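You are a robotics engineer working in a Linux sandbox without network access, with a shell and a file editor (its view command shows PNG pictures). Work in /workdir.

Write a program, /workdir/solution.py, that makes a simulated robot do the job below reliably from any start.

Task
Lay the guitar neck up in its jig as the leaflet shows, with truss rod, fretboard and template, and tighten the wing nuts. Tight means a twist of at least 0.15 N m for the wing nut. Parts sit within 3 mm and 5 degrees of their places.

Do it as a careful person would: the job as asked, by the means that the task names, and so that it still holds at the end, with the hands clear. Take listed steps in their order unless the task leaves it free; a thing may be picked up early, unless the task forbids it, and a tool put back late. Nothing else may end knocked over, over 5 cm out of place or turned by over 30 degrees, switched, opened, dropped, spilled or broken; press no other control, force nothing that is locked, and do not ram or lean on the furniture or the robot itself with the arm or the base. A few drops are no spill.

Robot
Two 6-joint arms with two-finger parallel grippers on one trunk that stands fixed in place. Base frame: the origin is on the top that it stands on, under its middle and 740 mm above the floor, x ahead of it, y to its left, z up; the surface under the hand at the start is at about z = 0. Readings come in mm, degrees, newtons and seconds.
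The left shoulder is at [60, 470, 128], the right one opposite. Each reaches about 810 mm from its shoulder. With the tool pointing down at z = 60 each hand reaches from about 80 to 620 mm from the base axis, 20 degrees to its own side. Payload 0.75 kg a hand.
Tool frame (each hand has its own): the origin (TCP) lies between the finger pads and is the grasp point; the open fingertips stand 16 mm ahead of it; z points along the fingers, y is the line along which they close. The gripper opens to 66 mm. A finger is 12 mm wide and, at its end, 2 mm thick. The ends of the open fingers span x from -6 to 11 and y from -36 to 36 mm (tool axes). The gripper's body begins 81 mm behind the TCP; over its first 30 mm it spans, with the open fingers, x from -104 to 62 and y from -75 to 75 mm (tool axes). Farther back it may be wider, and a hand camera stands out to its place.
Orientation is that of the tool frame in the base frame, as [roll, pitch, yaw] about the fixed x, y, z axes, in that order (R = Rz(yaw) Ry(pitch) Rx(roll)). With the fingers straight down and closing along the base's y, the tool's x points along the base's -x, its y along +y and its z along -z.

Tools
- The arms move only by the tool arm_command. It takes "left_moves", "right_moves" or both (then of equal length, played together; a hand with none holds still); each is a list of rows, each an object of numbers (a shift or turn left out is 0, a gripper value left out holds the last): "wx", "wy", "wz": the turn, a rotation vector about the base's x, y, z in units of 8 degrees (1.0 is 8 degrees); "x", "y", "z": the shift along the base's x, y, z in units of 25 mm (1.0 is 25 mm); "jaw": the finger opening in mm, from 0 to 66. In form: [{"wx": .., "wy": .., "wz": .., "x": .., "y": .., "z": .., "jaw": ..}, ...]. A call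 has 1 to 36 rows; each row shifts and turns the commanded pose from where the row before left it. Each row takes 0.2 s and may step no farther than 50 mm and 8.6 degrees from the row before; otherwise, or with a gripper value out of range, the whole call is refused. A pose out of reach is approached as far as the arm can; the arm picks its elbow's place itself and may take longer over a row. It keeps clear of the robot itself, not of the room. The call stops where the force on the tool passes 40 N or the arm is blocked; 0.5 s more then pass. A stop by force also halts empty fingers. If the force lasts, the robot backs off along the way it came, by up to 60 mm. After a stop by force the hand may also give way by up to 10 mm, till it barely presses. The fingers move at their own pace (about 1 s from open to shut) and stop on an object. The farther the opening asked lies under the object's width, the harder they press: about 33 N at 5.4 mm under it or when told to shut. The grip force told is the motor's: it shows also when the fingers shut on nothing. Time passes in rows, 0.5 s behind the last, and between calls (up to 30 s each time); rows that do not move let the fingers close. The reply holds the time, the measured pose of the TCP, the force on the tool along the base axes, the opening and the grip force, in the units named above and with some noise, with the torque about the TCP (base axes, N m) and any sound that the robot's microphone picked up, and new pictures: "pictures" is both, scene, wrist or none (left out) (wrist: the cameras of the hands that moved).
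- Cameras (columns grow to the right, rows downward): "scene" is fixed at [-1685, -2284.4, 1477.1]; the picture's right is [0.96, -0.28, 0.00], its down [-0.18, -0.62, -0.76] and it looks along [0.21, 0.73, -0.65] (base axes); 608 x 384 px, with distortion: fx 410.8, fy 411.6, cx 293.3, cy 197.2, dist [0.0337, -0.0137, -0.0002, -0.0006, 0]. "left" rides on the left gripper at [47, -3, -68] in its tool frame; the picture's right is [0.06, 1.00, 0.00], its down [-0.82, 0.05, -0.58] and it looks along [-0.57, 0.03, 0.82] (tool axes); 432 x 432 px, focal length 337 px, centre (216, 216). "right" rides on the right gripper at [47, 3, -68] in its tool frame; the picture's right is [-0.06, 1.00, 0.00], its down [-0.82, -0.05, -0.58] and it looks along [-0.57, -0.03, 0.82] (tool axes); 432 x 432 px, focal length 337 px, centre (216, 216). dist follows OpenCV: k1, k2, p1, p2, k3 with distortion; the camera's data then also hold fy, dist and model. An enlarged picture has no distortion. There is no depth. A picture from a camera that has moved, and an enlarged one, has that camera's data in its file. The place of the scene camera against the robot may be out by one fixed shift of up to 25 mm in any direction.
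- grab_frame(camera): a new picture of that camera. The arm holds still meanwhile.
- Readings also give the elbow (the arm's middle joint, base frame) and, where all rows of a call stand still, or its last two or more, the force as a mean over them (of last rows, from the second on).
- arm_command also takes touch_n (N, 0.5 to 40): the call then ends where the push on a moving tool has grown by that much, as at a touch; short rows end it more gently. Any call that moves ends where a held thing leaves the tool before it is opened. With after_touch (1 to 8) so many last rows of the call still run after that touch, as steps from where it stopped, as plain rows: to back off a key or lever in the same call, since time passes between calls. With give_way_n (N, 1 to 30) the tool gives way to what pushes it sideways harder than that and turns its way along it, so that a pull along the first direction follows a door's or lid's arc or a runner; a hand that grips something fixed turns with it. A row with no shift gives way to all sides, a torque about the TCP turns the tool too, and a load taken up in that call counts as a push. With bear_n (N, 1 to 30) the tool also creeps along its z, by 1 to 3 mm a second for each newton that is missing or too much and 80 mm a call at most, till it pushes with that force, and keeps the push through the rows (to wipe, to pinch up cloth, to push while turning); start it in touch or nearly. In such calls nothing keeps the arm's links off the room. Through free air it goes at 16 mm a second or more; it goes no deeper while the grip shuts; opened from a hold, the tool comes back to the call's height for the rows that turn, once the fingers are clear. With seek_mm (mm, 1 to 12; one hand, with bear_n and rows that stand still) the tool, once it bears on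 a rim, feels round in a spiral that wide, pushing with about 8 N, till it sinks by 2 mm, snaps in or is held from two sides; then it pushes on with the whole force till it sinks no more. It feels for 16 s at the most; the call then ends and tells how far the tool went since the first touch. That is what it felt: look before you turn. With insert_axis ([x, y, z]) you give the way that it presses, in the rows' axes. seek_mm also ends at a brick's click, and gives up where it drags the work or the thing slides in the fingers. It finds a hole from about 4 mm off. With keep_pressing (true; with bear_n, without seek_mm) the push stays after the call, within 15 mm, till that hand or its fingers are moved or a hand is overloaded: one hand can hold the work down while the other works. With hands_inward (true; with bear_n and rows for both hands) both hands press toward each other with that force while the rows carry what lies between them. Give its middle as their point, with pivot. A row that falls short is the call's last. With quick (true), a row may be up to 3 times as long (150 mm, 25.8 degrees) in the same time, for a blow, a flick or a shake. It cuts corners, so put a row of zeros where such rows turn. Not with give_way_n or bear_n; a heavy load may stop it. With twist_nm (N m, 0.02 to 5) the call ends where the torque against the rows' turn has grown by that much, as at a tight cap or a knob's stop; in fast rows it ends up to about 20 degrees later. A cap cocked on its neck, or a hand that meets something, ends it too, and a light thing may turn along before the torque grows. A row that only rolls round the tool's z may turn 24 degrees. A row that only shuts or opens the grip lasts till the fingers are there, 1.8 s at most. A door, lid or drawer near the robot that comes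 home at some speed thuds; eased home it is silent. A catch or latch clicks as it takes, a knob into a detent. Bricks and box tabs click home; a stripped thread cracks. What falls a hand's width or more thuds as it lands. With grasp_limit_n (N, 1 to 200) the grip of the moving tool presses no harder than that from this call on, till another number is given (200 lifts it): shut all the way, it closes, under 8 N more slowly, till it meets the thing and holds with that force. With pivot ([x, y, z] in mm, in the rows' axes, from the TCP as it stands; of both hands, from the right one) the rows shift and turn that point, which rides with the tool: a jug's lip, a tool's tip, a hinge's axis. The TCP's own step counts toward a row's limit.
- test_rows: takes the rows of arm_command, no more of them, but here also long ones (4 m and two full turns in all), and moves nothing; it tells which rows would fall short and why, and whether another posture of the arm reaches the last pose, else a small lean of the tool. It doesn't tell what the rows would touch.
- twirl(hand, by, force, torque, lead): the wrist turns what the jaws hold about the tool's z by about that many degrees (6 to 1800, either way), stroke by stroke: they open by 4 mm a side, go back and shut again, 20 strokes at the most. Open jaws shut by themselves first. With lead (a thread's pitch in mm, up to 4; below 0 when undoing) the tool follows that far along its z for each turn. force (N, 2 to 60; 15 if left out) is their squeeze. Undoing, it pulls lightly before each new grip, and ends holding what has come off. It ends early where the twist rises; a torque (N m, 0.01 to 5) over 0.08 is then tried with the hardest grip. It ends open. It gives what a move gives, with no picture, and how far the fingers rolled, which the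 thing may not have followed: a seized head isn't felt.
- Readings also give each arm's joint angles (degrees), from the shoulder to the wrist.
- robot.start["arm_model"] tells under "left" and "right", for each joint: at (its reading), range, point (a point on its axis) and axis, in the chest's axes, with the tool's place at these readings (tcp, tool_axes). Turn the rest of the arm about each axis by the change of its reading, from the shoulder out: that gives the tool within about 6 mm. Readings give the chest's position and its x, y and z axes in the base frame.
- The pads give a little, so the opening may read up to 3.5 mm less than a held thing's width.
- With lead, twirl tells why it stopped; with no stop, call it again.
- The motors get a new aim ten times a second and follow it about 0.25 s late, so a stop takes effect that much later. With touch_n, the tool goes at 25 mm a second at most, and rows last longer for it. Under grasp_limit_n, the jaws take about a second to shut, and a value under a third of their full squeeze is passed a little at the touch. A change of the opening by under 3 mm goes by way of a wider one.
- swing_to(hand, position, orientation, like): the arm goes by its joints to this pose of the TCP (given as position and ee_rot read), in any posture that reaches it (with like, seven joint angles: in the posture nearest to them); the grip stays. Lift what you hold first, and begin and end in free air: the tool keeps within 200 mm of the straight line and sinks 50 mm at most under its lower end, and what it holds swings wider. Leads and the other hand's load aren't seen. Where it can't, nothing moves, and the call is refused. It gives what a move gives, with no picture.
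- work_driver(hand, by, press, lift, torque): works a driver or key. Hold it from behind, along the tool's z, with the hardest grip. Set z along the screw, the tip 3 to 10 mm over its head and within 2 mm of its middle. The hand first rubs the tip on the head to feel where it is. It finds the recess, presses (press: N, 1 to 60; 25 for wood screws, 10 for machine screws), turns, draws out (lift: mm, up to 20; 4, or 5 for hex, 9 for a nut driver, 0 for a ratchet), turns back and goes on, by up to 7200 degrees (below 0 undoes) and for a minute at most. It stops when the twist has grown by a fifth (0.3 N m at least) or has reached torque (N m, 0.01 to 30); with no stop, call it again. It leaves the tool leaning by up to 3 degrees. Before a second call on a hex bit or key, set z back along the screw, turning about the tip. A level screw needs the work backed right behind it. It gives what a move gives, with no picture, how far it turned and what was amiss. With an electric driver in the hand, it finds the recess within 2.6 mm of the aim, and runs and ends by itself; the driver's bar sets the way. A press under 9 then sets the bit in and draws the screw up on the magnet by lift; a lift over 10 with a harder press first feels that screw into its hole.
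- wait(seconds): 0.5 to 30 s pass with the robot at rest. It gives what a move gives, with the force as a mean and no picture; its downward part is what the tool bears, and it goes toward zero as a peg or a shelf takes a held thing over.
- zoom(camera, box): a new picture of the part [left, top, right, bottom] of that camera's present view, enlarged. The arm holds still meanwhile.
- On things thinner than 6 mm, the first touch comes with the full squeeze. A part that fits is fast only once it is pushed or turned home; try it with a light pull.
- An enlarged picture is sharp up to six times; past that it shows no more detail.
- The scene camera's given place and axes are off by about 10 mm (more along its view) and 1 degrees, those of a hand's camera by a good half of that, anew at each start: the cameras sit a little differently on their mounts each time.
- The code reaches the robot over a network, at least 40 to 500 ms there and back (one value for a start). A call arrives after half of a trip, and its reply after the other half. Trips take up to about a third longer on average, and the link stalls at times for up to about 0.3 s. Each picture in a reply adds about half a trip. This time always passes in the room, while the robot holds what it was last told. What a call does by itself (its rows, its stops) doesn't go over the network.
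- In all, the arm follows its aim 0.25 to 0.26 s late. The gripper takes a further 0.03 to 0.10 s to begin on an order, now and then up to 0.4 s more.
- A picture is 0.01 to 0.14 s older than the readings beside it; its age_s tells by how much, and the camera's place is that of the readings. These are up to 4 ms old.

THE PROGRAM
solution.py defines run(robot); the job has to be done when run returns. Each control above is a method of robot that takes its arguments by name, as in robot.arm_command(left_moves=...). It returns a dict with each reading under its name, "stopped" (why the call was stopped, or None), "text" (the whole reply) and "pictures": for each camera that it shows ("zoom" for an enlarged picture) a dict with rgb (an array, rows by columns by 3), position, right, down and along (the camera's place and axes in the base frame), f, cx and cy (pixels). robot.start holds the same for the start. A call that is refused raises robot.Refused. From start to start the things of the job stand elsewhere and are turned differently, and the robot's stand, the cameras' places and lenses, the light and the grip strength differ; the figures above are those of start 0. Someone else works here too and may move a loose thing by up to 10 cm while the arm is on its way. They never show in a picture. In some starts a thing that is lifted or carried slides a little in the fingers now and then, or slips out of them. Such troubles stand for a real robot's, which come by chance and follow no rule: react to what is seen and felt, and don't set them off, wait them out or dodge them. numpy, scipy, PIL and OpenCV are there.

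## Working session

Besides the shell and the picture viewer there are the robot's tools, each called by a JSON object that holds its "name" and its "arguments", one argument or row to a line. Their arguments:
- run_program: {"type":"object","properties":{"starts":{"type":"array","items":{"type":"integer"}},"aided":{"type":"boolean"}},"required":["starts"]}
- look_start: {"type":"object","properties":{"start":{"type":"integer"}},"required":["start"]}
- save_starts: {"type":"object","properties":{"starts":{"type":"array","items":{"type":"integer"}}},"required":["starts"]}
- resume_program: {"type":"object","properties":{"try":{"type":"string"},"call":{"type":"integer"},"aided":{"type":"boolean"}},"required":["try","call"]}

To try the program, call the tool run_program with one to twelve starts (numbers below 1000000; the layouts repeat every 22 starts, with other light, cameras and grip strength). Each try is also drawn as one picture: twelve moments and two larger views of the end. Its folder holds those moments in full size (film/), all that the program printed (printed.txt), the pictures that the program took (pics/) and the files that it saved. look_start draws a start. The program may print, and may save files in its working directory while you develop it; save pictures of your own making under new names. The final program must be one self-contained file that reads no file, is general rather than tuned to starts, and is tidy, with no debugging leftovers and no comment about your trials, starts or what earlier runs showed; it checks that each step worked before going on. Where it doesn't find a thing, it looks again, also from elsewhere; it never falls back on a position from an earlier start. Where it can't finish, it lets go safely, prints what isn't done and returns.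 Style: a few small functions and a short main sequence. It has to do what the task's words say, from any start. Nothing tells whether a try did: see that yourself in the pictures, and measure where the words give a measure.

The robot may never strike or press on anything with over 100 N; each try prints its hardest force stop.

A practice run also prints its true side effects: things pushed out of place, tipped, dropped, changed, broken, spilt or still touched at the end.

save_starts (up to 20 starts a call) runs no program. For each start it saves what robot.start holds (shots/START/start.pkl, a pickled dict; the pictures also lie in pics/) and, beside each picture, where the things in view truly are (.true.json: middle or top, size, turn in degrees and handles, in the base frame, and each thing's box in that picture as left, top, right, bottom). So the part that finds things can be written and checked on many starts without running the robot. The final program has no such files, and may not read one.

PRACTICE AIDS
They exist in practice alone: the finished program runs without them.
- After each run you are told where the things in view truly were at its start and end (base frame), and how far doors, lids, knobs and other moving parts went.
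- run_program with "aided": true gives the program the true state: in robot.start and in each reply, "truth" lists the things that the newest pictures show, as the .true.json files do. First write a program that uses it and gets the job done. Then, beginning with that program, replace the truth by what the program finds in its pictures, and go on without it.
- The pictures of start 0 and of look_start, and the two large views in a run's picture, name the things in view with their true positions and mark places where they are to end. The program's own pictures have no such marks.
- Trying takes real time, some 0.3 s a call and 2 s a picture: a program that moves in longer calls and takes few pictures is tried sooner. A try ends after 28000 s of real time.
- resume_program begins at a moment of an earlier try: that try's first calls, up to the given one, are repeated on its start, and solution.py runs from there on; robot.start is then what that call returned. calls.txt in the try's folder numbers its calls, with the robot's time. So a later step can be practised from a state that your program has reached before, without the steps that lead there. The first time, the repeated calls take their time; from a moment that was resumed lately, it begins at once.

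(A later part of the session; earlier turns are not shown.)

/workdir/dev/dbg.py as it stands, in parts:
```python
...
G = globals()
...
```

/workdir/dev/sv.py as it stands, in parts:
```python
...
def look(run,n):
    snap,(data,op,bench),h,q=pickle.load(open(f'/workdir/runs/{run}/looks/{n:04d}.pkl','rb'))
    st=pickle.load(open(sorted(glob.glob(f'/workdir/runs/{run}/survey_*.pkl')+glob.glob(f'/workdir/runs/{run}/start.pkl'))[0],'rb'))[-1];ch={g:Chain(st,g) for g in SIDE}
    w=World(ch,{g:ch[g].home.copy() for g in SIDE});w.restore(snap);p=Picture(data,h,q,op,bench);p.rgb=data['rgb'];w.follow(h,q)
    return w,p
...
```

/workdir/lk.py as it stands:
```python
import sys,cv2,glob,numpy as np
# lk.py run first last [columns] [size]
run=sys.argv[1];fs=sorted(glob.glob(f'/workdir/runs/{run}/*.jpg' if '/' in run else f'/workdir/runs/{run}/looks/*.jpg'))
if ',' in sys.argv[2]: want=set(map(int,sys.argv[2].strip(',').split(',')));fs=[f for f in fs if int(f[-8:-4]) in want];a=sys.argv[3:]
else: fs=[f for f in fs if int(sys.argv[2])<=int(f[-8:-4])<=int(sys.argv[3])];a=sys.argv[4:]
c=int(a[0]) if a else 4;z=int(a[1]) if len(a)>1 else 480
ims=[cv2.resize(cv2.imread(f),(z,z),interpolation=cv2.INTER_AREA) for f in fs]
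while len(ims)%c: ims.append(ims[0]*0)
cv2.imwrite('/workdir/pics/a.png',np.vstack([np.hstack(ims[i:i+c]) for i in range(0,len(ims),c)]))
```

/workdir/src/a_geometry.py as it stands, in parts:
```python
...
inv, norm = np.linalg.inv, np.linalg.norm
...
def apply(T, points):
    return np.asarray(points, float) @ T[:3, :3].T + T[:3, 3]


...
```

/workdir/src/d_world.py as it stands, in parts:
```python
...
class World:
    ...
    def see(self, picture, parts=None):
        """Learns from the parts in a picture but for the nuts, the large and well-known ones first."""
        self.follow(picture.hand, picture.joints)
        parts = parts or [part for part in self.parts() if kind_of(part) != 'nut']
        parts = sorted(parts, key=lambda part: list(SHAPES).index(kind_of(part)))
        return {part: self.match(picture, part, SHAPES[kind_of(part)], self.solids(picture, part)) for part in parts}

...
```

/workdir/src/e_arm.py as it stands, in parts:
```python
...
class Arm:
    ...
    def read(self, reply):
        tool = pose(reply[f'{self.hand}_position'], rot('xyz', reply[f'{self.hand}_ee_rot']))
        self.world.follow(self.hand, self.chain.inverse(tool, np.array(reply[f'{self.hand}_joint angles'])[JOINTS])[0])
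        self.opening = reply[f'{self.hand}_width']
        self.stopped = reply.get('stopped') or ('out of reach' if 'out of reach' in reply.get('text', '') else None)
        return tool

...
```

```bash
cd /workdir; sed -n '/CHECKPOINT bar 0/,/CHECKPOINT started nut 1/p' runs/018_start3/printed.txt | cut -c1-230 | grep -v "^.*settle"; sed -n '/CHECKPOINT started nut 0/,$p' runs/018_start3/printed.txt | head -20 | cut -c1-230
```

```text
[330 583s] CHECKPOINT bar 0 cpu 81
[330 583s] plan nut 0 (458.0,550.5,0.0 yaw 139.29 tilt 0.00) ('left', 14.2, '(-1.0,0.0,16.5 yaw 180.00 tilt 0.00)', '(410.7,270.3,68.2 yaw -89.91 tilt 0.05)')
[330 583s] plan nut 1 (278.0,445.5,0.0 yaw -158.04 tilt 0.00) ('left', 14.2, '(-1.0,0.0,16.5 yaw 180.00 tilt 0.00)', '(410.7,270.3,68.2 yaw -89.91 tilt 0.05)')
[330 583s] plan nut 2 (174.5,489.0,0.0 yaw -88.39 tilt 0.00) None
[330 583s] plan nut 3 (50.0,352.5,0.0 yaw 153.21 tilt 0.00) None
[330 583s] plan nut 1 (278.0,445.5,0.0 yaw -158.04 tilt 0.00) ('left', 14.2, '(-1.0,0.0,16.5 yaw 180.00 tilt 0.00)', '(410.7,270.3,68.2 yaw -89.91 tilt 0.05)')
[333 588s] look left jig:0.16
[333 588s] sweep 0.52 [2 4] -20
[333 588s]    nut True None (278.7,446.5,0.0 yaw -178.04 tilt 0.00)
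[333 588s]     TRUE nut 1 [283.0, 446.0, 9.0] yaw -177.0 tilt 0 z [0.0, 18.0] est (278.7,446.5,0.0 yaw -178.04 tilt 0.00)
[333 588s] plan nut 1 (278.7,446.5,0.0 yaw -178.04 tilt 0.00) ('left', 14.2, '(-1.0,0.0,16.5 yaw 180.00 tilt 0.00)', '(410.7,270.3,68.2 yaw -89.91 tilt 0.05)')
[335 590s] look left jig:0.37 neck:0.43 board:1.00
[335 590s] sweep 0.55 [-1  2] 0
[335 590s]    nut True None (279.7,446.2,0.0 yaw -178.04 tilt 0.00)
[335 590s]     TRUE nut 1 [283.0, 446.0, 9.0] yaw -177.0 tilt 0 z [0.0, 18.0] est (279.7,446.2,0.0 yaw -178.04 tilt 0.00)
[337 593s] look left 
[337 593s] sweep 0.41 [ 0 -2] 0
[337 593s]    nut True None (279.3,446.1,-0.0 yaw -178.04 tilt 0.00)
[337 593s]     TRUE nut 1 [283.0, 446.0, 9.0] yaw -177.0 tilt 0 z [0.0, 18.0] est (279.3,446.1,-0.0 yaw -178.04 tilt 0.00)
[340 600s] lower 26.5 tool [279.76 446.42  16.19] give [-0.18 -0.18  3.53 -0.09  0.15  0.02] F [-5.0, 1.4, 20.2] M [-0.24, 0.24, -0.11] w 28.0
[340 600s] found at left [ 0.    0.   -0.37  0.    0.    0.  ]
[341 600s] look left 
[341 600s] sweep 0.48 [ 0 -1] 0
[341 600s]    nut True None (279.4,446.1,-0.0 yaw -178.04 tilt 0.00)
[341 600s]     TRUE nut 1 [283.0, 446.0, 9.0] yaw -177.0 tilt 0 z [0.0, 18.0] est (279.4,446.1,-0.0 yaw -178.04 tilt 0.00)
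[341 600s] close in True [-0.23 -0.19 -0.19  0.14 -0.2   0.15]
[342 602s] jaw 0 tool [281.09 445.29  16.37] give [ 0.72 -1.28  3.43 -0.19 -0.15  0.12] F [-3.6, -0.2, 21.9] M [0.02, 0.37, 0.07] w 13.2
[343 604s] lift 45.0 tool [282.48 445.35  63.83] give [-6.66 -0.59 -7.62 -0.2   1.51 -0.02] F [-0.5, -0.5, -4.4] M [0.04, -0.08, -0.03] w 13.2
[343 604s] TAKE nut 1 True
[347 610s] look left jig:1.00 board:0.90 bar 1:0.64 nut 1 in hand moved [ 0.02  0.   -0.    0.    0.    0.  ]
[347 610s] sweep 0.59 [ 0 -1] 0
[347 610s]    nut True left (-1.0,-0.0,-16.4 yaw 179.97 tilt 0.28)
[347 610s]     TRUE nut 1 [414.0, 271.0, 107.0] yaw -90.0 tilt 0 z [98.0, 116.0] est (410.4,270.9,97.8 yaw -89.92 tilt 0.37)
[349 613s] look left jig:0.85 neck:0.48 board:1.00 bar 1:0.97 nut 1 in hand moved [-0.   -0.    0.   -0.   -0.01 -0.  ]
[349 613s] sweep 0.65 [-1  0] 0
[349 613s]    nut True left (-0.9,-0.1,-16.5 yaw -179.99 tilt 0.28)
[349 613s]     TRUE nut 1 [414.0, 272.0, 86.0] yaw -89.0 tilt 0 z [77.0, 95.0] est (410.5,272.3,76.8 yaw -89.69 tilt 0.28)
[350 613s] look left jig:0.85 neck:0.88 board:1.00 bar 1:0.45 nut 1 in hand moved [ 0. -0.  0. -0. -0. -0.]
[350 613s] sweep 0.60 [0 1] 0
[350 613s]    nut True left (-0.8,-0.1,-16.4 yaw -179.98 tilt 0.26)
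[350 613s]     TRUE nut 1 [413.0, 272.0, 85.0] yaw -89.0 tilt 0 z [76.0, 94.0] est (410.0,271.9,76.1 yaw -89.61 tilt 0.32)
[356 625s] lower 7.3 tool [410.39 270.47  86.98] give [-0.02 -0.25  0.49 -0.03 -0.06  0.01] F [0.9, -0.1, 2.5] M [0.06, 0.07, -0.08] w 13.2
[357 627s] lower 4.5 tool [410.59 270.98  84.88] give [ 0.2   0.24  2.89  0.07 -0.06  0.01] F [0.8, 1.3, 9.6] M [0.13, 0.21, -0.07] w 13.2
[357 627s] INSERT nut 1 True [0.2  0.18 0.25 0.01 0.04 0.02]
[358 630s] TURN nut 1 0.2 False z 5.6 tool [409.36 270.77  83.68] give [-0.62 -0.33  4.89 -0.15 -0.07  0.79] F [-0.8, 1.2, 13.4] M [0.12, 0.2, 0.05] w 13.2 roll 154.4
[361 639s] TURN nut 1 0.2 False z 5.1 tool [410.77 270.49  84.89] give [ 0.42 -0.65  0.91 -0.24 -0.17  0.95] F [-0.8, 1.4, 6.8] M [0.13, 0.1, 0.06] w 13.1 roll 154.1
[364 649s] TURN nut 1 0.2 False z 4.6 tool [410.57 270.58  83.88] give [ 0.13  1.05  1.21 -0.34 -0.16  1.03] F [1.8, 0.1, 7.8] M [0.14, 0.15, 0.1] w 13.2 roll 154.3
[367 657s] TURN nut 1 0.2 False z 4.1 tool [410.17 270.37  83.29] give [-0.4  -1.36 -1.49 -0.12  0.02  0.81] F [-1.3, 1.1, 1.6] M [-0.03, 0.0, 0.11] w 13.3 roll 154.2
[371 668s] TURN nut 1 0.2 False z 3.6 tool [410.67 270.38  81.43] give [-0.44 -0.76 -3.23  0.09  0.32  1.09] F [2.7, -0.7, 0.2] M [0.13, -0.01, 0.11] w 13.2 roll 154.1
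[374 676s] TURN nut 1 0.2 False z 3.1 tool [411.17 270.49  82.89] give [ 0.91 -0.06 -1.69 -0.05 -0.18  0.93] F [-1.5, 1.6, 0.4] M [-0.09, -0.24, 0.07] w 12.9 roll 154.2
[377 685s] TURN nut 1 0.2 False z 2.6 tool [411.37 270.49  81.88] give [ 1.92  0.44 -1.89 -0.24 -0.17  0.95] F [0.7, 1.2, -0.2] M [-0.08, -0.07, 0.05] w 13.2 roll 154.4
[380 694s] TURN nut 1 0.2 False z 2.1 tool [409.67 270.38  81.63] give [-1.39 -0.55 -1.9   0.2   0.3   0.96] F [-1.3, 0.9, 1.9] M [-0.03, -0.1, 0.1] w 13.2 roll 154.1
[383 702s] TURN nut 1 0.2 False z 1.6 tool [410.37 270.4   81.41] give [-0.69  0.25 -1.6   0.07  0.11  1.26] F [2.4, 0.2, 1.0] M [0.13, 0.01, 0.07] w 13.3 roll 154.1
[387 712s] TURN nut 1 0.2 False z 1.1 tool [410.17 270.38  81.11] give [-0.46 -0.55 -1.99 -0.09  0.13  0.82] F [-3.2, 2.5, 2.3] M [-0.01, -0.12, 0.1] w 13.3 roll 154.3
[388 714s] jaw 54 tool [409.07 269.97  80.33] give [-1.55 -0.95 -2.79 -0.16  0.44  0.31] F [-2.2, 1.5, 0.3] M [0.0, -0.11, 0.03] w 54.2
[389 714s] look left jig:0.37 neck:0.00 board:0.88 bar 1:0.05
[389 714s] sweep 0.38 [-2 -3] -4
[389 714s]    nut True jig (-205.2,46.0,61.6 yaw -95.90 tilt 0.05)
[389 714s]     TRUE nut 1 [414.0, 270.0, 72.0] yaw 174.0 tilt 0 z [63.0, 81.0] est (410.6,270.5,61.8 yaw 174.21 tilt 0.10)
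[389 714s] ON STUD nut 1 True z 0.0 TRUE bar 1 [368.0, 270.0, 54.0] yaw -90.0 tilt 0 z [46.0, 62.0] est (364.8,270.5,45.6 yaw 90.04 tilt 0.04)
[390 717s] jaw 54 tool [409.77 269.95  80.48] give [-1.55 -1.05 -2.89 -0.15  0.54  0.31] F [-1.9, 1.4, 1.6] M [0.01, -0.06, 0.05] w 54.2
[391 719s] lift 45.0 tool [411.71 268.21 125.45] give [ -3.34  -1.57 -14.55   0.85   2.13   0.04] F [-0.3, -0.6, -3.0] M [0.01, -0.1, -0.05] w 54.2
[392 720s] CHECKPOINT started nut 1 cpu 87
[448 849s] CHECKPOINT started nut 0 cpu 94
[448 849s] plan nut 2 (174.5,489.0,0.0 yaw -88.39 tilt 0.00) None
[448 849s] plan nut 3 (50.0,352.5,0.0 yaw 153.21 tilt 0.00) None
[448 849s] plan nut 3 (50.0,352.5,0.0 yaw 153.21 tilt 0.00) None
[448 849s] plan nut 3 (50.0,352.5,0.0 yaw 153.21 tilt 0.00) ('left', 34, '(-3.4,8.9,27.9 yaw 90.00 tilt 32.10)', '(200.0,0.0,0.0 yaw 90.00 tilt 0.00)')
[450 853s] look left 
[450 853s] sweep 0.71 [-2  6] 4
[450 853s]    nut True None (48.9,351.0,-0.0 yaw 157.21 tilt 0.00)
[450 853s]     TRUE nut 3 [53.0, 353.0, 9.0] yaw -24.0 tilt 0 z [0.0, 18.0] est (48.9,351.0,-0.0 yaw 157.21 tilt 0.00)
[451 855s] NOTE arm_command None left hand out of reach, approached as far as the arm can: row 3 (row 3: the arm would meet the robot's body; short by 13.0 mm and 1.0 degrees)
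[452 855s] look left 
[452 855s] sweep 0.66 [0 0] 0
[452 855s]    nut True None (48.9,351.0,-0.0 yaw 157.21 tilt 0.00)
[452 855s]     TRUE nut 3 [53.0, 353.0, 9.0] yaw -24.0 tilt 0 z [0.0, 18.0] est (48.9,351.0,-0.0 yaw 157.21 tilt 0.00)
[455 861s] NOTE arm_command None left hand out of reach, approached as far as the arm can: row 5 (row 5: the arm would meet the robot's body; short by 4.0 mm and 1.0 degrees)
[455 861s] settle left [-1.04  2.79 -2.51  0.77  0.04  0.31] lag [-0.46 -0.25 -0.16 -0.4   0.16 -0.6 ]
[455 861s] close in False [-5.37  0.74 14.79  0.45  0.66 -0.25]
[455 861s] TAKE nut 3 False
[456 863s] jaw 46 tool [ 49.55 338.87  43.2 ] give [-0.1   0.2  -0.2   0.09 -0.04 -0.  ] F [1.3, -1.3, 3.1] M [0.08, -0.02, -0.08] w 45.7
[457 865s] lift 45.0 tool [ 49.43 336.14  89.93] give [-1.04  4.72 -4.93  1.59 -0.17 -0.1 ] F [0.0, 0.2, -3.7] M [-0.08, 0.02, -0.02] w 45.7
```

```bash
cd /workdir; cat > dev/z8.py <<'E'
exec(open('/workdir/dev/sv.py').read())
for run,ns in (('018_start19',(31,33,35,40)),('018_start2',(31,33,35)),('012_start0',(31,33)),('012_start8',(56,59,61))):
    for n in ns:
        try: w,p=look(run,n)
        except Exception as e: print(run,n,e);continue
        w.see(p);h=w.parent['neck'];G=inv(w.value['neck'])
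        print(run,n,'ends',apply(w['neck'],[(-327,0,0),(327,0,0)]).round(0).tolist(),'tip in neck',apply(G,[(2,0,16.5)]).round(1),'tool z in neck',G[:3,2].round(3))
E
OMP_NUM_THREADS=1 python3 dev/z8.py; grep -h "finger_force" runs/018_start19/calls.txt | head -3; head -c 1500 runs/018_start19/calls.txt; python3 lk.py 018_start19 26,31,33,35,40,41 3 520
```

```text
018_start19 31 ends [[148.0, 262.0, 63.0], [161.0, -391.0, 18.0]] tip in neck [[17.7 -0.   2.8]] tool z in neck [ 0.09 -0.01 -1.  ]
018_start19 33 ends [[325.0, 285.0, 77.0], [314.0, -366.0, 17.0]] tip in neck [[16.8 -0.   3.7]] tool z in neck [ 0.18 -0.   -0.98]
018_start19 35 ends [[324.0, 286.0, 76.0], [314.0, -366.0, 18.0]] tip in neck [[17.5  0.   3.7]] tool z in neck [ 0.18 -0.   -0.98]
018_start19 40 ends [[315.0, 287.0, 34.0], [320.0, -367.0, 32.0]] tip in neck [[17.6  0.   3.7]] tool z in neck [ 0.18  0.   -0.98]
018_start2 31 ends [[209.0, 247.0, 33.0], [236.0, -406.0, 43.0]] tip in neck [[18.7 -0.1  2.6]] tool z in neck [ 0.01 -0.01 -1.  ]
018_start2 33 ends [[363.0, 286.0, 41.0], [361.0, -368.0, 50.0]] tip in neck [[19.2 -0.   2.6]] tool z in neck [ 0.   -0.01 -1.  ]
018_start2 35 ends [[363.0, 287.0, 41.0], [361.0, -367.0, 50.0]] tip in neck [[20.3 -0.   2.6]] tool z in neck [ 0. -0. -1.]
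012_start0 31 ends [[219.0, 472.0, 27.0], [232.0, -181.0, 20.0]] tip in neck [[22.4  0.   2.2]] tool z in neck [-0.03 -0.   -1.  ]
012_start0 33 ends [[358.0, 486.0, 49.0], [362.0, -167.0, 46.0]] tip in neck [[22.3  0.   2.3]] tool z in neck [-0.03  0.   -1.  ]
012_start8 56 ends [[198.0, -350.0, 21.0], [144.0, 301.0, 13.0]] tip in neck [[22.3 -0.   1.2]] tool z in neck [-0.03  0.   -1.  ]
012_start8 59 ends [[361.0, 300.0, 27.0], [371.0, -352.0, 63.0]] tip in neck [[27.3  0.   2.2]] tool z in neck [-0.08  0.   -1.  ]
012_start8 61 ends [[362.0, 301.0, 27.0], [370.0, -352.0, 63.0]] tip in neck [[27.5 -0.   2.1]] tool z in neck [-0.08  0.   -1.  ]
1 1.3 s swing_to
2 1.5 s grab_frame
3 3.0 s swing_to
4 3.2 s grab_frame
5 5.7 s swing_to
6 5.9 s grab_frame
7 9.3 s swing_to
8 9.5 s grab_frame
9 12.2 s swing_to
10 12.3 s grab_frame
11 14.9 s swing_to
12 16.9 s swing_to
13 17.0 s grab_frame
14 18.5 s swing_to
15 18.7 s grab_frame
16 21.2 s swing_to
17 21.4 s grab_frame
18 24.8 s swing_to
19 25.0 s grab_frame
20 27.6 s swing_to
21 27.8 s grab_frame
22 30.4 s swing_to
23 53.9 s swing_to
24 54.0 s grab_frame
25 56.5 s arm_command
26 56.7 s grab_frame
27 59.0 s arm_command
28 61.1 s arm_command
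29 63.3 s arm_command
30 65.3 s arm_command
31 65.5 s grab_frame
32 70.0 s arm_command
33 70.2 s grab_frame
34 72.5 s swing_to
35 72.7 s grab_frame
36 74.8 s arm_command
37 76.5 s arm_command
38 78.2 s arm_command
39 79.8 s arm_command
40 80.0 s grab_frame
41 80.6 s zoom
42 82.7 s arm_command
43 84.4 s arm_command
44 86.1 s arm_command
45 88.0 s arm_command
46 89.6 s arm_command
47 91.3 s arm_command
48 108.2 s arm_command
49 109.7 s arm_command
50 116.4 s arm_command
51 117.9 s arm_command
52 134.7 s arm_command
53 136.7 s arm_command
54 136.8 s grab_frame
55 138.7 s swing_to
56 138.8 s grab_frame
57 140.5 s swing_to
58 142.2 s arm_command
59 143.9 s arm_command
60 144.1 s grab_frame
61 144.8 s zoom
62 146.9 s arm_command
63 148.6 s arm_command
64 150.3 s arm_command
65 152.1 s arm_command
66 153.8 s arm_command
67 155.4 s arm_command
68 172.3 s arm_command
69 173.8 s arm_command
70 190.6 s arm_command
71 192.5 s arm_command
72 192.7 s g
```

View /workdir/pics/a.png

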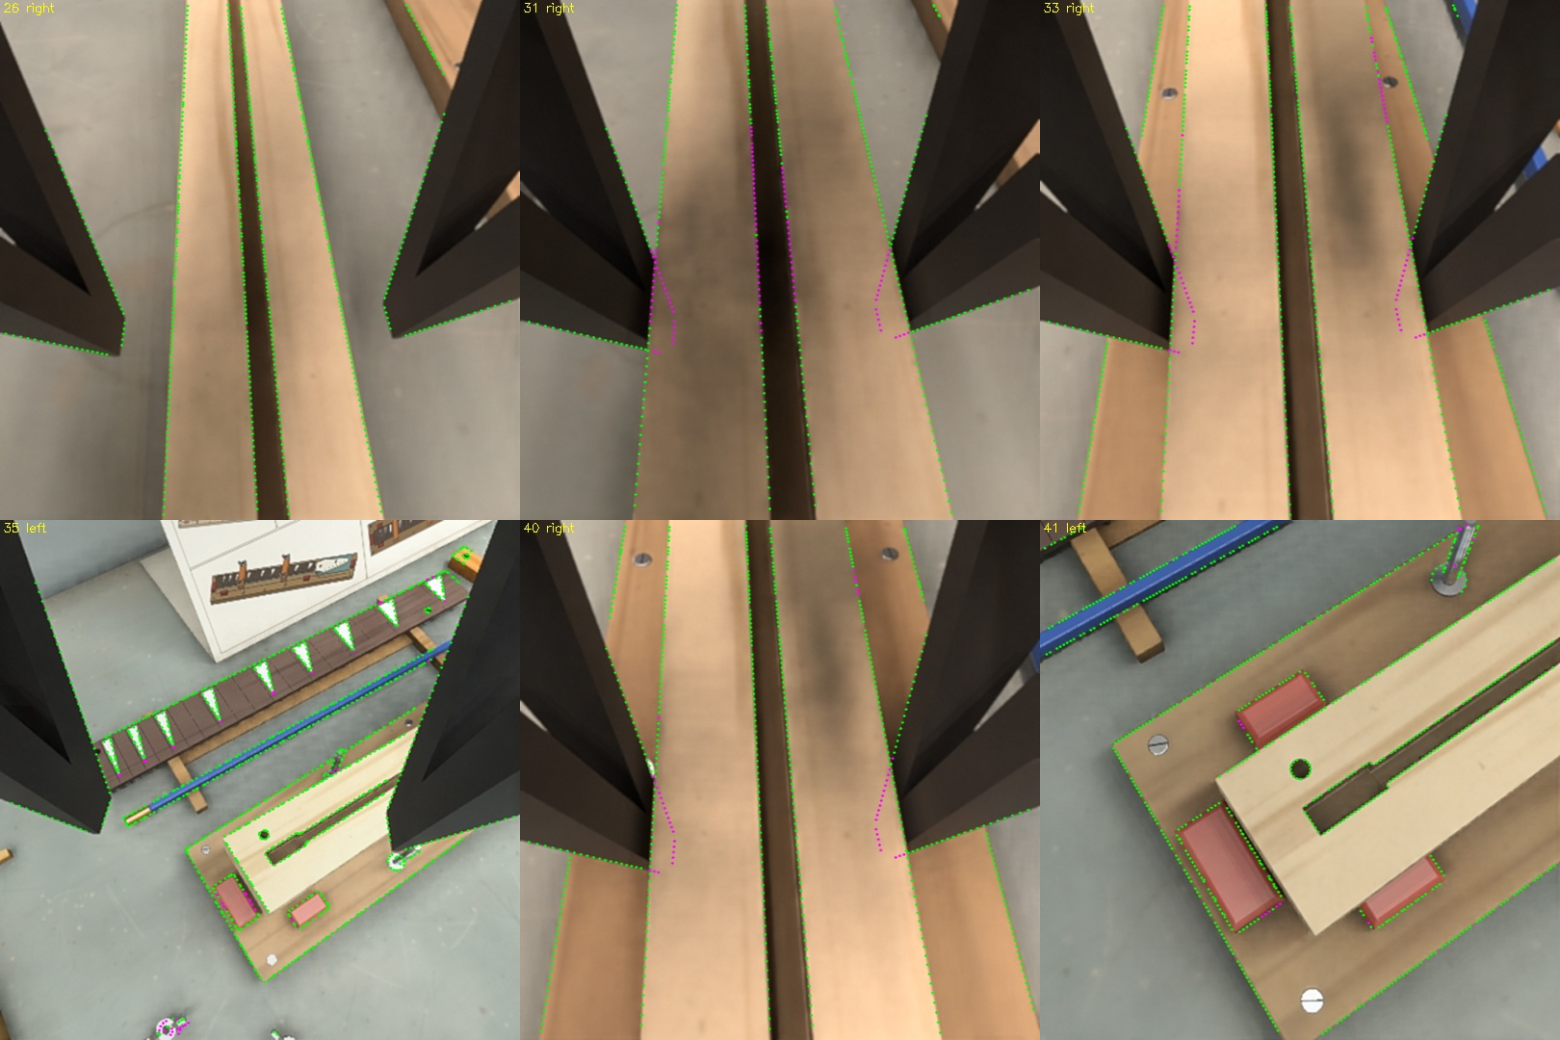

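```bash
cd /workdir; for r in runs/01[358]_start*; do echo == $r $(grep -m1 "plan neck" $r/printed.txt | cut -c1-130); grep -m1 -B2 "TAKE neck True" $r/printed.txt | head -2| sed -E 's/give \[[^]]*\]//' | cut -c1-150; grep -m1 -A2 "INSERT neck" $r/printed.txt | grep -E "lift" | sed -E 's/give \[[^]]*\]//'; grep -m1 -B1 "INSERT neck" $r/printed.txt | head -1 |  sed -E 's/give \[[^]]*\]//' | cut -c1-150; done
```

```text
== runs/013_start0 [22 29s] plan neck (231.1,135.6,-0.0 yaw -88.99 tilt 0.00) ('left', '(25.0,0.0,19.5 yaw 0.00 tilt 0.00)', '(362.0,160.7,17.8 yaw -
[29 71s] jaw 0 tool [230.33 112.11  19.82]  F [2.6, -3.1, 6.9] M [0.35, 0.25, -0.11] w 51.0
[30 73s] lift 45.0 tool [229.98 112.8   60.24]  F [-0.7, -0.5, -8.7] M [-0.16, -0.05, 0.01] w 51.0
[48 102s] lift 45.0 tool [363.81 136.11  87.78]  F [0.8, -0.2, -2.8] M [-0.09, -0.06, 0.06] w 66.0
[46 98s] lower 5.1 tool [361.85 137.31  37.5 ]  F [-0.3, 1.2, -1.6] M [-0.08, 0.01, -0.1] w 51.0
== runs/013_start1 [22 32s] plan neck (218.6,76.9,0.0 yaw -92.19 tilt 0.00) ('left', '(25.0,0.0,19.5 yaw 0.00 tilt 0.00)', '(362.6,111.9,17.8 yaw -90
[32 80s] jaw 0 tool [216.79  53.77  19.26]  F [1.9, -1.7, 7.3] M [0.36, -0.13, 0.02] w 51.1
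[33 82s] lift 45.0 tool [216.25  54.41  56.9 ]  F [0.4, -1.0, -9.4] M [-0.14, -0.02, 0.0] w 51.1
[51 119s] lift 45.0 tool [362.98  85.84  85.14]  F [0.0, -0.9, -3.4] M [-0.05, -0.01, -0.07] w 66.0
[49 116s] felt tool [362.27  88.49  36.35]  F [-2.8, 4.7, 0.7] M [-0.03, -0.28, -0.03] w 51.1
== runs/013_start12 [22 32s] plan neck (152.8,72.2,-0.0 yaw 80.29 tilt 0.00) ('right', '(25.0,0.0,19.5 yaw 0.00 tilt 0.00)', '(365.1,-41.0,17.8 yaw -9
[30 76s] jaw 0 tool [155.66  98.17  18.27]  F [-1.1, -10.9, 0.5] M [0.22, -0.29, 0.12] w 51.0
[31 78s] lift 45.0 tool [155.72  97.23  49.1 ]  F [0.4, -0.4, -8.5] M [0.17, -0.02, -0.05] w 51.0
[51 127s] lift 45.0 tool [366.31 -60.59  86.59]  F [-0.4, 0.6, -3.8] M [0.03, -0.06, -0.05] w 66.3
[49 123s] felt tool [364.8  -64.11  35.43]  F [1.2, -0.4, 0.1] M [-0.03, 0.08, 0.14] w 51.0
== runs/013_start2 [22 31s] plan neck (222.6,-77.4,-0.0 yaw -87.63 tilt 0.00) ('right', '(17.0,0.0,19.5 yaw 180.00 tilt 0.00)', '(364.8,-40.2,17.8 ya
[29 74s] jaw 0 tool [223.   -96.27  19.59]  F [0.2, -1.4, 5.6] M [0.07, -0.15, 0.01] w 50.8
[30 76s] lift 45.0 tool [222.61 -96.19  57.4 ]  F [0.4, 1.2, -8.6] M [0.0, -0.06, 0.0] w 50.8
[47 106s] lift 45.0 tool [365.49 -55.79  85.49]  F [0.8, 1.0, -3.9] M [0.01, -0.05, 0.02] w 66.0
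[45 103s] lower 6.2 tool [363.7  -59.07  38.29]  F [-0.5, -2.7, 2.9] M [-0.08, -0.12, -0.02] w 51.1
== runs/015_start3 [116 262s] plan neck (171.1,-31.1,-0.0 yaw -95.10 tilt 0.00) ('left', '(25.0,0.0,19.5 yaw 0.00 tilt 0.00)', '(365.2,62.6,17.8 yaw
[124 278s] jaw 0 tool [168.03 -56.57  18.64]  F [-2.4, 6.3, 0.6] M [-0.32, -0.2, -0.01] w 50.9
[125 280s] lift 45.0 tool [168.02 -55.04  51.14]  F [0.8, -1.4, -8.3] M [-0.14, -0.09, 0.06] w 50.9
[143 313s] lift 45.0 tool [367.35  34.4   82.38]  F [-0.2, 0.0, -3.3] M [-0.03, -0.05, 0.05] w 66.1
[141 309s] lower 7.7 tool [365.4   37.48  36.67]  F [2.3, -2.9, 7.7] M [0.18, -0.27, 0.01] w 50.9
== runs/015_start5 [157 263s] plan neck (191.4,-45.2,0.0 yaw -77.37 tilt 0.01) ('left', '(25.0,0.0,19.5 yaw 0.00 tilt 0.00)', '(367.6,59.2,17.8 yaw -
[167 280s] jaw 0 tool [194.45 -70.31  17.87]  F [1.8, -8.1, 7.1] M [0.25, 0.28, -0.04] w 51.5
[168 282s] lift 45.0 tool [194.61 -69.46  49.67]  F [1.7, -8.0, -7.5] M [-0.03, 0.01, -0.03] w 51.5
[183 305s] lift 45.0 tool [375.07  32.49  82.26]  F [-1.1, -1.3, -2.9] M [-0.04, -0.1, 0.04] w 66.0
[181 302s] lower 7.7 tool [367.42  34.26  34.64]  F [1.6, -1.6, 7.7] M [0.24, 0.49, -0.2] w 51.5
== runs/015_start7 [51 112s] plan neck (221.6,147.5,-0.0 yaw -92.49 tilt 0.00) ('left', '(25.0,0.0,19.5 yaw 0.00 tilt 0.00)', '(375.2,65.1,17.9 yaw -
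[59 125s] jaw 0 tool [220.56 119.11  18.84]  F [0.1, 0.4, 4.7] M [0.0, -0.3, 0.04] w 51.5
[60 127s] lift 45.0 tool [220.21 119.77  59.29]  F [1.4, -0.8, -8.6] M [-0.14, 0.03, -0.04] w 51.5
[79 156s] lift 45.0 tool [375.47  38.04  84.79]  F [-0.6, -1.1, -3.6] M [-0.04, 0.0, 0.11] w 66.1
[77 153s] lower 6.2 tool [374.72  39.58  37.25]  F [-1.5, 1.8, 1.3] M [-0.05, -0.18, -0.08] w 51.5
== runs/015_start9 [101 230s] plan neck (150.9,-4.8,-0.0 yaw 96.12 tilt 0.00) ('right', '(25.0,0.0,19.5 yaw 0.00 tilt 0.00)', '(368.9,-38.1,17.8 yaw
[110 245s] jaw 0 tool [145.56  21.08  18.14]  F [0.8, -3.3, 2.4] M [0.27, -0.12, 0.02] w 51.0
[111 248s] lift 45.0 tool [146.54  20.32  50.44]  F [0.0, 0.9, -9.3] M [0.15, 0.04, -0.04] w 51.0
[129 286s] lift 45.0 tool [369.21 -60.72  83.41]  F [-0.2, 0.5, -3.1] M [0.08, -0.02, -0.01] w 65.8
[127 282s] lower 5.9 tool [367.87 -62.75  34.66]  F [1.3, 0.6, 1.7] M [-0.06, 0.14, 0.15] w 51.0
== runs/018_start19 [22 30s] plan neck (156.1,-65.3,-0.0 yaw -89.00 tilt 0.00) ('right', 51.3, '(16.0,0.0,19.5 yaw 180.00 tilt 0.00)', '(319.8,-39.3,1
[29 63s] jaw 0 tool [155.64 -79.3   20.69]  F [0.5, -3.1, 5.2] M [0.19, -0.14, 0.02] w 50.9
[30 65s] lift 45.0 tool [155.69 -79.62  59.19]  F [-0.7, 0.4, -10.0] M [0.3, -0.09, -0.11] w 51.1
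[53 137s] lift 25.0 tool [325.93 -76.52  60.26]  F [-0.1, 0.7, -8.2] M [-0.02, -0.07, -0.44] w 51.2
[52 135s] SOUGHT tool [319.34 -72.53  43.04]  F [1.1, 5.2, 2.9] M [0.0, 0.01, -0.99] w 51.2
== runs/018_start2 [22 31s] plan neck (222.7,-77.4,-0.0 yaw -87.61 tilt 0.00) ('right', 51.3, '(16.0,0.0,19.5 yaw 180.00 tilt 0.00)', '(364.6,-40.0,1
[29 64s] jaw 0 tool [222.96 -95.53  18.58]  F [0.4, -1.4, 3.9] M [0.17, -0.07, 0.03] w 50.9
[30 66s] lift 45.0 tool [223.1  -95.92  57.2 ]  F [0.5, 1.1, -8.6] M [0.0, -0.09, 0.0] w 50.9
[45 89s] lift 45.0 tool [363.49 -55.35  84.66]  F [0.5, 0.7, -3.6] M [0.07, -0.04, 0.07] w 66.0
[43 86s] lower 5.5 tool [363.36 -58.04  37.45]  F [0.8, -0.2, 2.8] M [0.05, -0.17, 0.03] w 50.9
== runs/018_start3 [22 34s] plan neck (171.4,-31.6,0.0 yaw -95.09 tilt 0.00) ('left', 51.3, '(26.0,0.0,19.5 yaw 0.00 tilt 0.00)', '(365.1,62.3,17.8 y
[31 72s] jaw 0 tool [168.65 -56.31  18.02]  F [-1.2, 6.6, 1.2] M [-0.24, -0.29, -0.02] w 50.9
[32 74s] lift 45.0 tool [168.27 -53.77  50.08]  F [0.5, -2.0, -8.4] M [-0.13, -0.07, 0.08] w 50.9
[49 104s] lift 45.0 tool [365.34  35.36  82.65]  F [-1.5, 0.5, -3.0] M [-0.03, -0.08, 0.03] w 66.0
[47 100s] lower 5.7 tool [364.78  37.45  35.67]  F [4.7, -4.6, 5.5] M [0.27, 0.37, -0.16] w 50.9
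== runs/018_start8 [44 88s] plan neck (174.5,-16.7,-0.0 yaw 95.00 tilt 0.00) ('right', 51.3, '(26.0,0.0,19.5 yaw 0.00 tilt 0.00)', '(372.5,-34.2,17.8
[52 109s] jaw 0 tool [172.15   8.25  18.74]  F [1.0, 0.6, 4.7] M [-0.14, 0.19, 0.12] w 51.1
[53 111s] lift 45.0 tool [171.64   7.04  55.25]  F [1.4, 1.1, -8.7] M [0.16, -0.02, 0.03] w 51.1
[68 144s] lift 45.0 tool [373.62 -55.69  85.31]  F [2.2, 3.1, -1.1] M [-0.03, 0.06, -0.02] w 65.9
[66 139s] lower 6.4 tool [372.26 -58.26  36.32]  F [1.0, -0.7, 3.1] M [-0.18, 0.24, 0.08] w 51.1
```

```bash
cd /workdir; sed -n '/INSERT rod/,/CHECKPOINT rod/p' runs/018_start3/printed.txt | grep -E "TRUE|SEATED|INSERT|look" | cut -c1-200; grep -h -B3 "SEATED rod" runs/01[23]*/printed.txt | cut -c1-200; python3 lk.py 018_start2 73,75,77,80 2 760
```

```text
[78 153s] INSERT rod True [ 1.12 -0.12  6.63 -0.05  0.14  0.  ]
[83 160s] look left jig:0.63 neck:0.68 rod:1.00 board:0.77 template:0.52 bar 0:0.80 bar 1:0.93
[83 160s]     TRUE rod [367.0, 154.0, 39.0] yaw -90.0 tilt 2 z [30.0, 47.0] est (364.8,155.5,34.2 yaw -89.99 tilt 0.83)
[85 162s] look left jig:0.77 neck:1.00 rod:1.00 board:0.87 template:0.81 bar 0:0.88 bar 1:0.65
[85 162s]     TRUE rod [367.0, 154.0, 39.0] yaw -90.0 tilt 2 z [30.0, 47.0] est (364.7,155.5,34.3 yaw -89.87 tilt 0.92)
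[87 165s] look left jig:0.77 neck:0.69 rod:1.00 board:0.72 template:0.15 bar 0:0.73 bar 1:0.87
[87 165s]     TRUE rod [367.0, 154.0, 39.0] yaw -90.0 tilt 2 z [30.0, 47.0] est (364.6,155.5,34.8 yaw -89.85 tilt 1.19)
[87 165s] SEATED rod False [ 0.01  0.37  5.37  0.48  1.03 -0.  ]
[90 171s] look left jig:0.77 neck:1.00 rod:0.92 template:0.17 bar 0:0.70 bar 1:0.68
[90 171s]     TRUE rod [367.0, 154.0, 39.0] yaw -90.0 tilt 2 z [30.0, 47.0] est (364.1,154.8,34.8 yaw -89.93 tilt 1.18)
[92 174s] look left jig:0.76 neck:1.00 rod:0.88 bar 0:0.60
[92 174s]     TRUE rod [367.0, 154.0, 39.0] yaw -90.0 tilt 2 z [30.0, 47.0] est (363.9,155.1,34.7 yaw -89.81 tilt 1.17)
[97 182s] look left jig:0.86 neck:1.00 rod:0.99 rod in hand moved [-0.24  0.21  0.65 -0.54 -1.47  0.3 ]
[97 182s]     TRUE rod [368.0, 154.0, 81.0] yaw -90.0 tilt 2 z [71.0, 92.0] est (364.8,154.6,76.2 yaw -89.88 tilt 0.84)
[99 186s] look left jig:1.00 neck:1.00 rod:0.98 rod in hand moved [-0.05 -0.02  0.27 -0.12 -3.09  0.33]
[99 186s]     TRUE rod [367.0, 153.0, 69.0] yaw -90.0 tilt 2 z [58.0, 80.0] est (363.2,154.2,63.5 yaw -90.36 tilt 2.82)
[101 190s] look right jig:0.42 neck:0.45 rod:0.74 board:0.12 bar 0:1.00 bar 1:1.00 rod in hand moved [-2.1   0.05 -0.37 -0.8   1.19 -0.16]
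[103 192s] look left jig:0.14 neck:1.00 rod:0.97 rod in hand moved [ 0.44  0.06  0.54 -0.11 -0.05 -0.39]
[103 192s]     TRUE rod [369.0, 157.0, 50.0] yaw -89.0 tilt 2 z [40.0, 59.0] est (365.3,156.0,43.9 yaw -89.48 tilt 0.14)
[104 192s] look right jig:0.42 neck:0.86 rod:0.56 board:1.00 bar 1:1.00 rod in hand moved [ 0.21  0.01  0.31  0.08 -0.2   0.01]
[110 205s] INSERT rod True [ 1.39 -0.14  6.75  0.02 -0.08 -0.01]
[115 212s] look left jig:0.80 neck:0.74 rod:0.67 board:0.80 template:0.53 bar 0:0.68 bar 1:0.77
[115 212s]     TRUE rod [367.0, 155.0, 34.0] yaw -90.0 tilt 0 z [30.0, 39.0] est (363.9,155.6,29.2 yaw -89.85 tilt 0.07)
[115 212s] SEATED rod True [ 0.   -0.1  -0.01  0.    0.   -0.02]
[85 181s] look left jig:0.66 neck:1.00 rod:0.99 board:0.81 template:1.00 bar 0:0.18 bar 1:0.74 block:0.57 nut 3:0.48
[85 181s]     TRUE rod [368.0, 58.0, 34.0] yaw -90.0 tilt 0 z [30.0, 39.0] est (366.9,54.2,29.3 yaw -90.46 tilt 0.28)
[85 181s] found at rod [-0.33  0.38  0.01 -0.12 -0.24  0.18]
[85 181s] SEATED rod True [-0.05  0.28  0.01 -0.   -0.01  0.28]
--
[81 162s] look left jig:0.51 neck:1.00 rod:1.00 board:0.91 template:0.73 bar 0:0.85 bar 1:0.69 block:0.74
[81 162s]     TRUE rod [368.0, 56.0, 34.0] yaw -90.0 tilt 0 z [30.0, 39.0] est (364.6,53.7,29.6 yaw -90.16 tilt 0.31)
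[81 162s] found at rod [-0.32  0.42  0.38 -0.14 -0.28  0.19]
[81 162s] SEATED rod True [-0.01  0.42  0.03 -0.01 -0.01  0.3 ]
```

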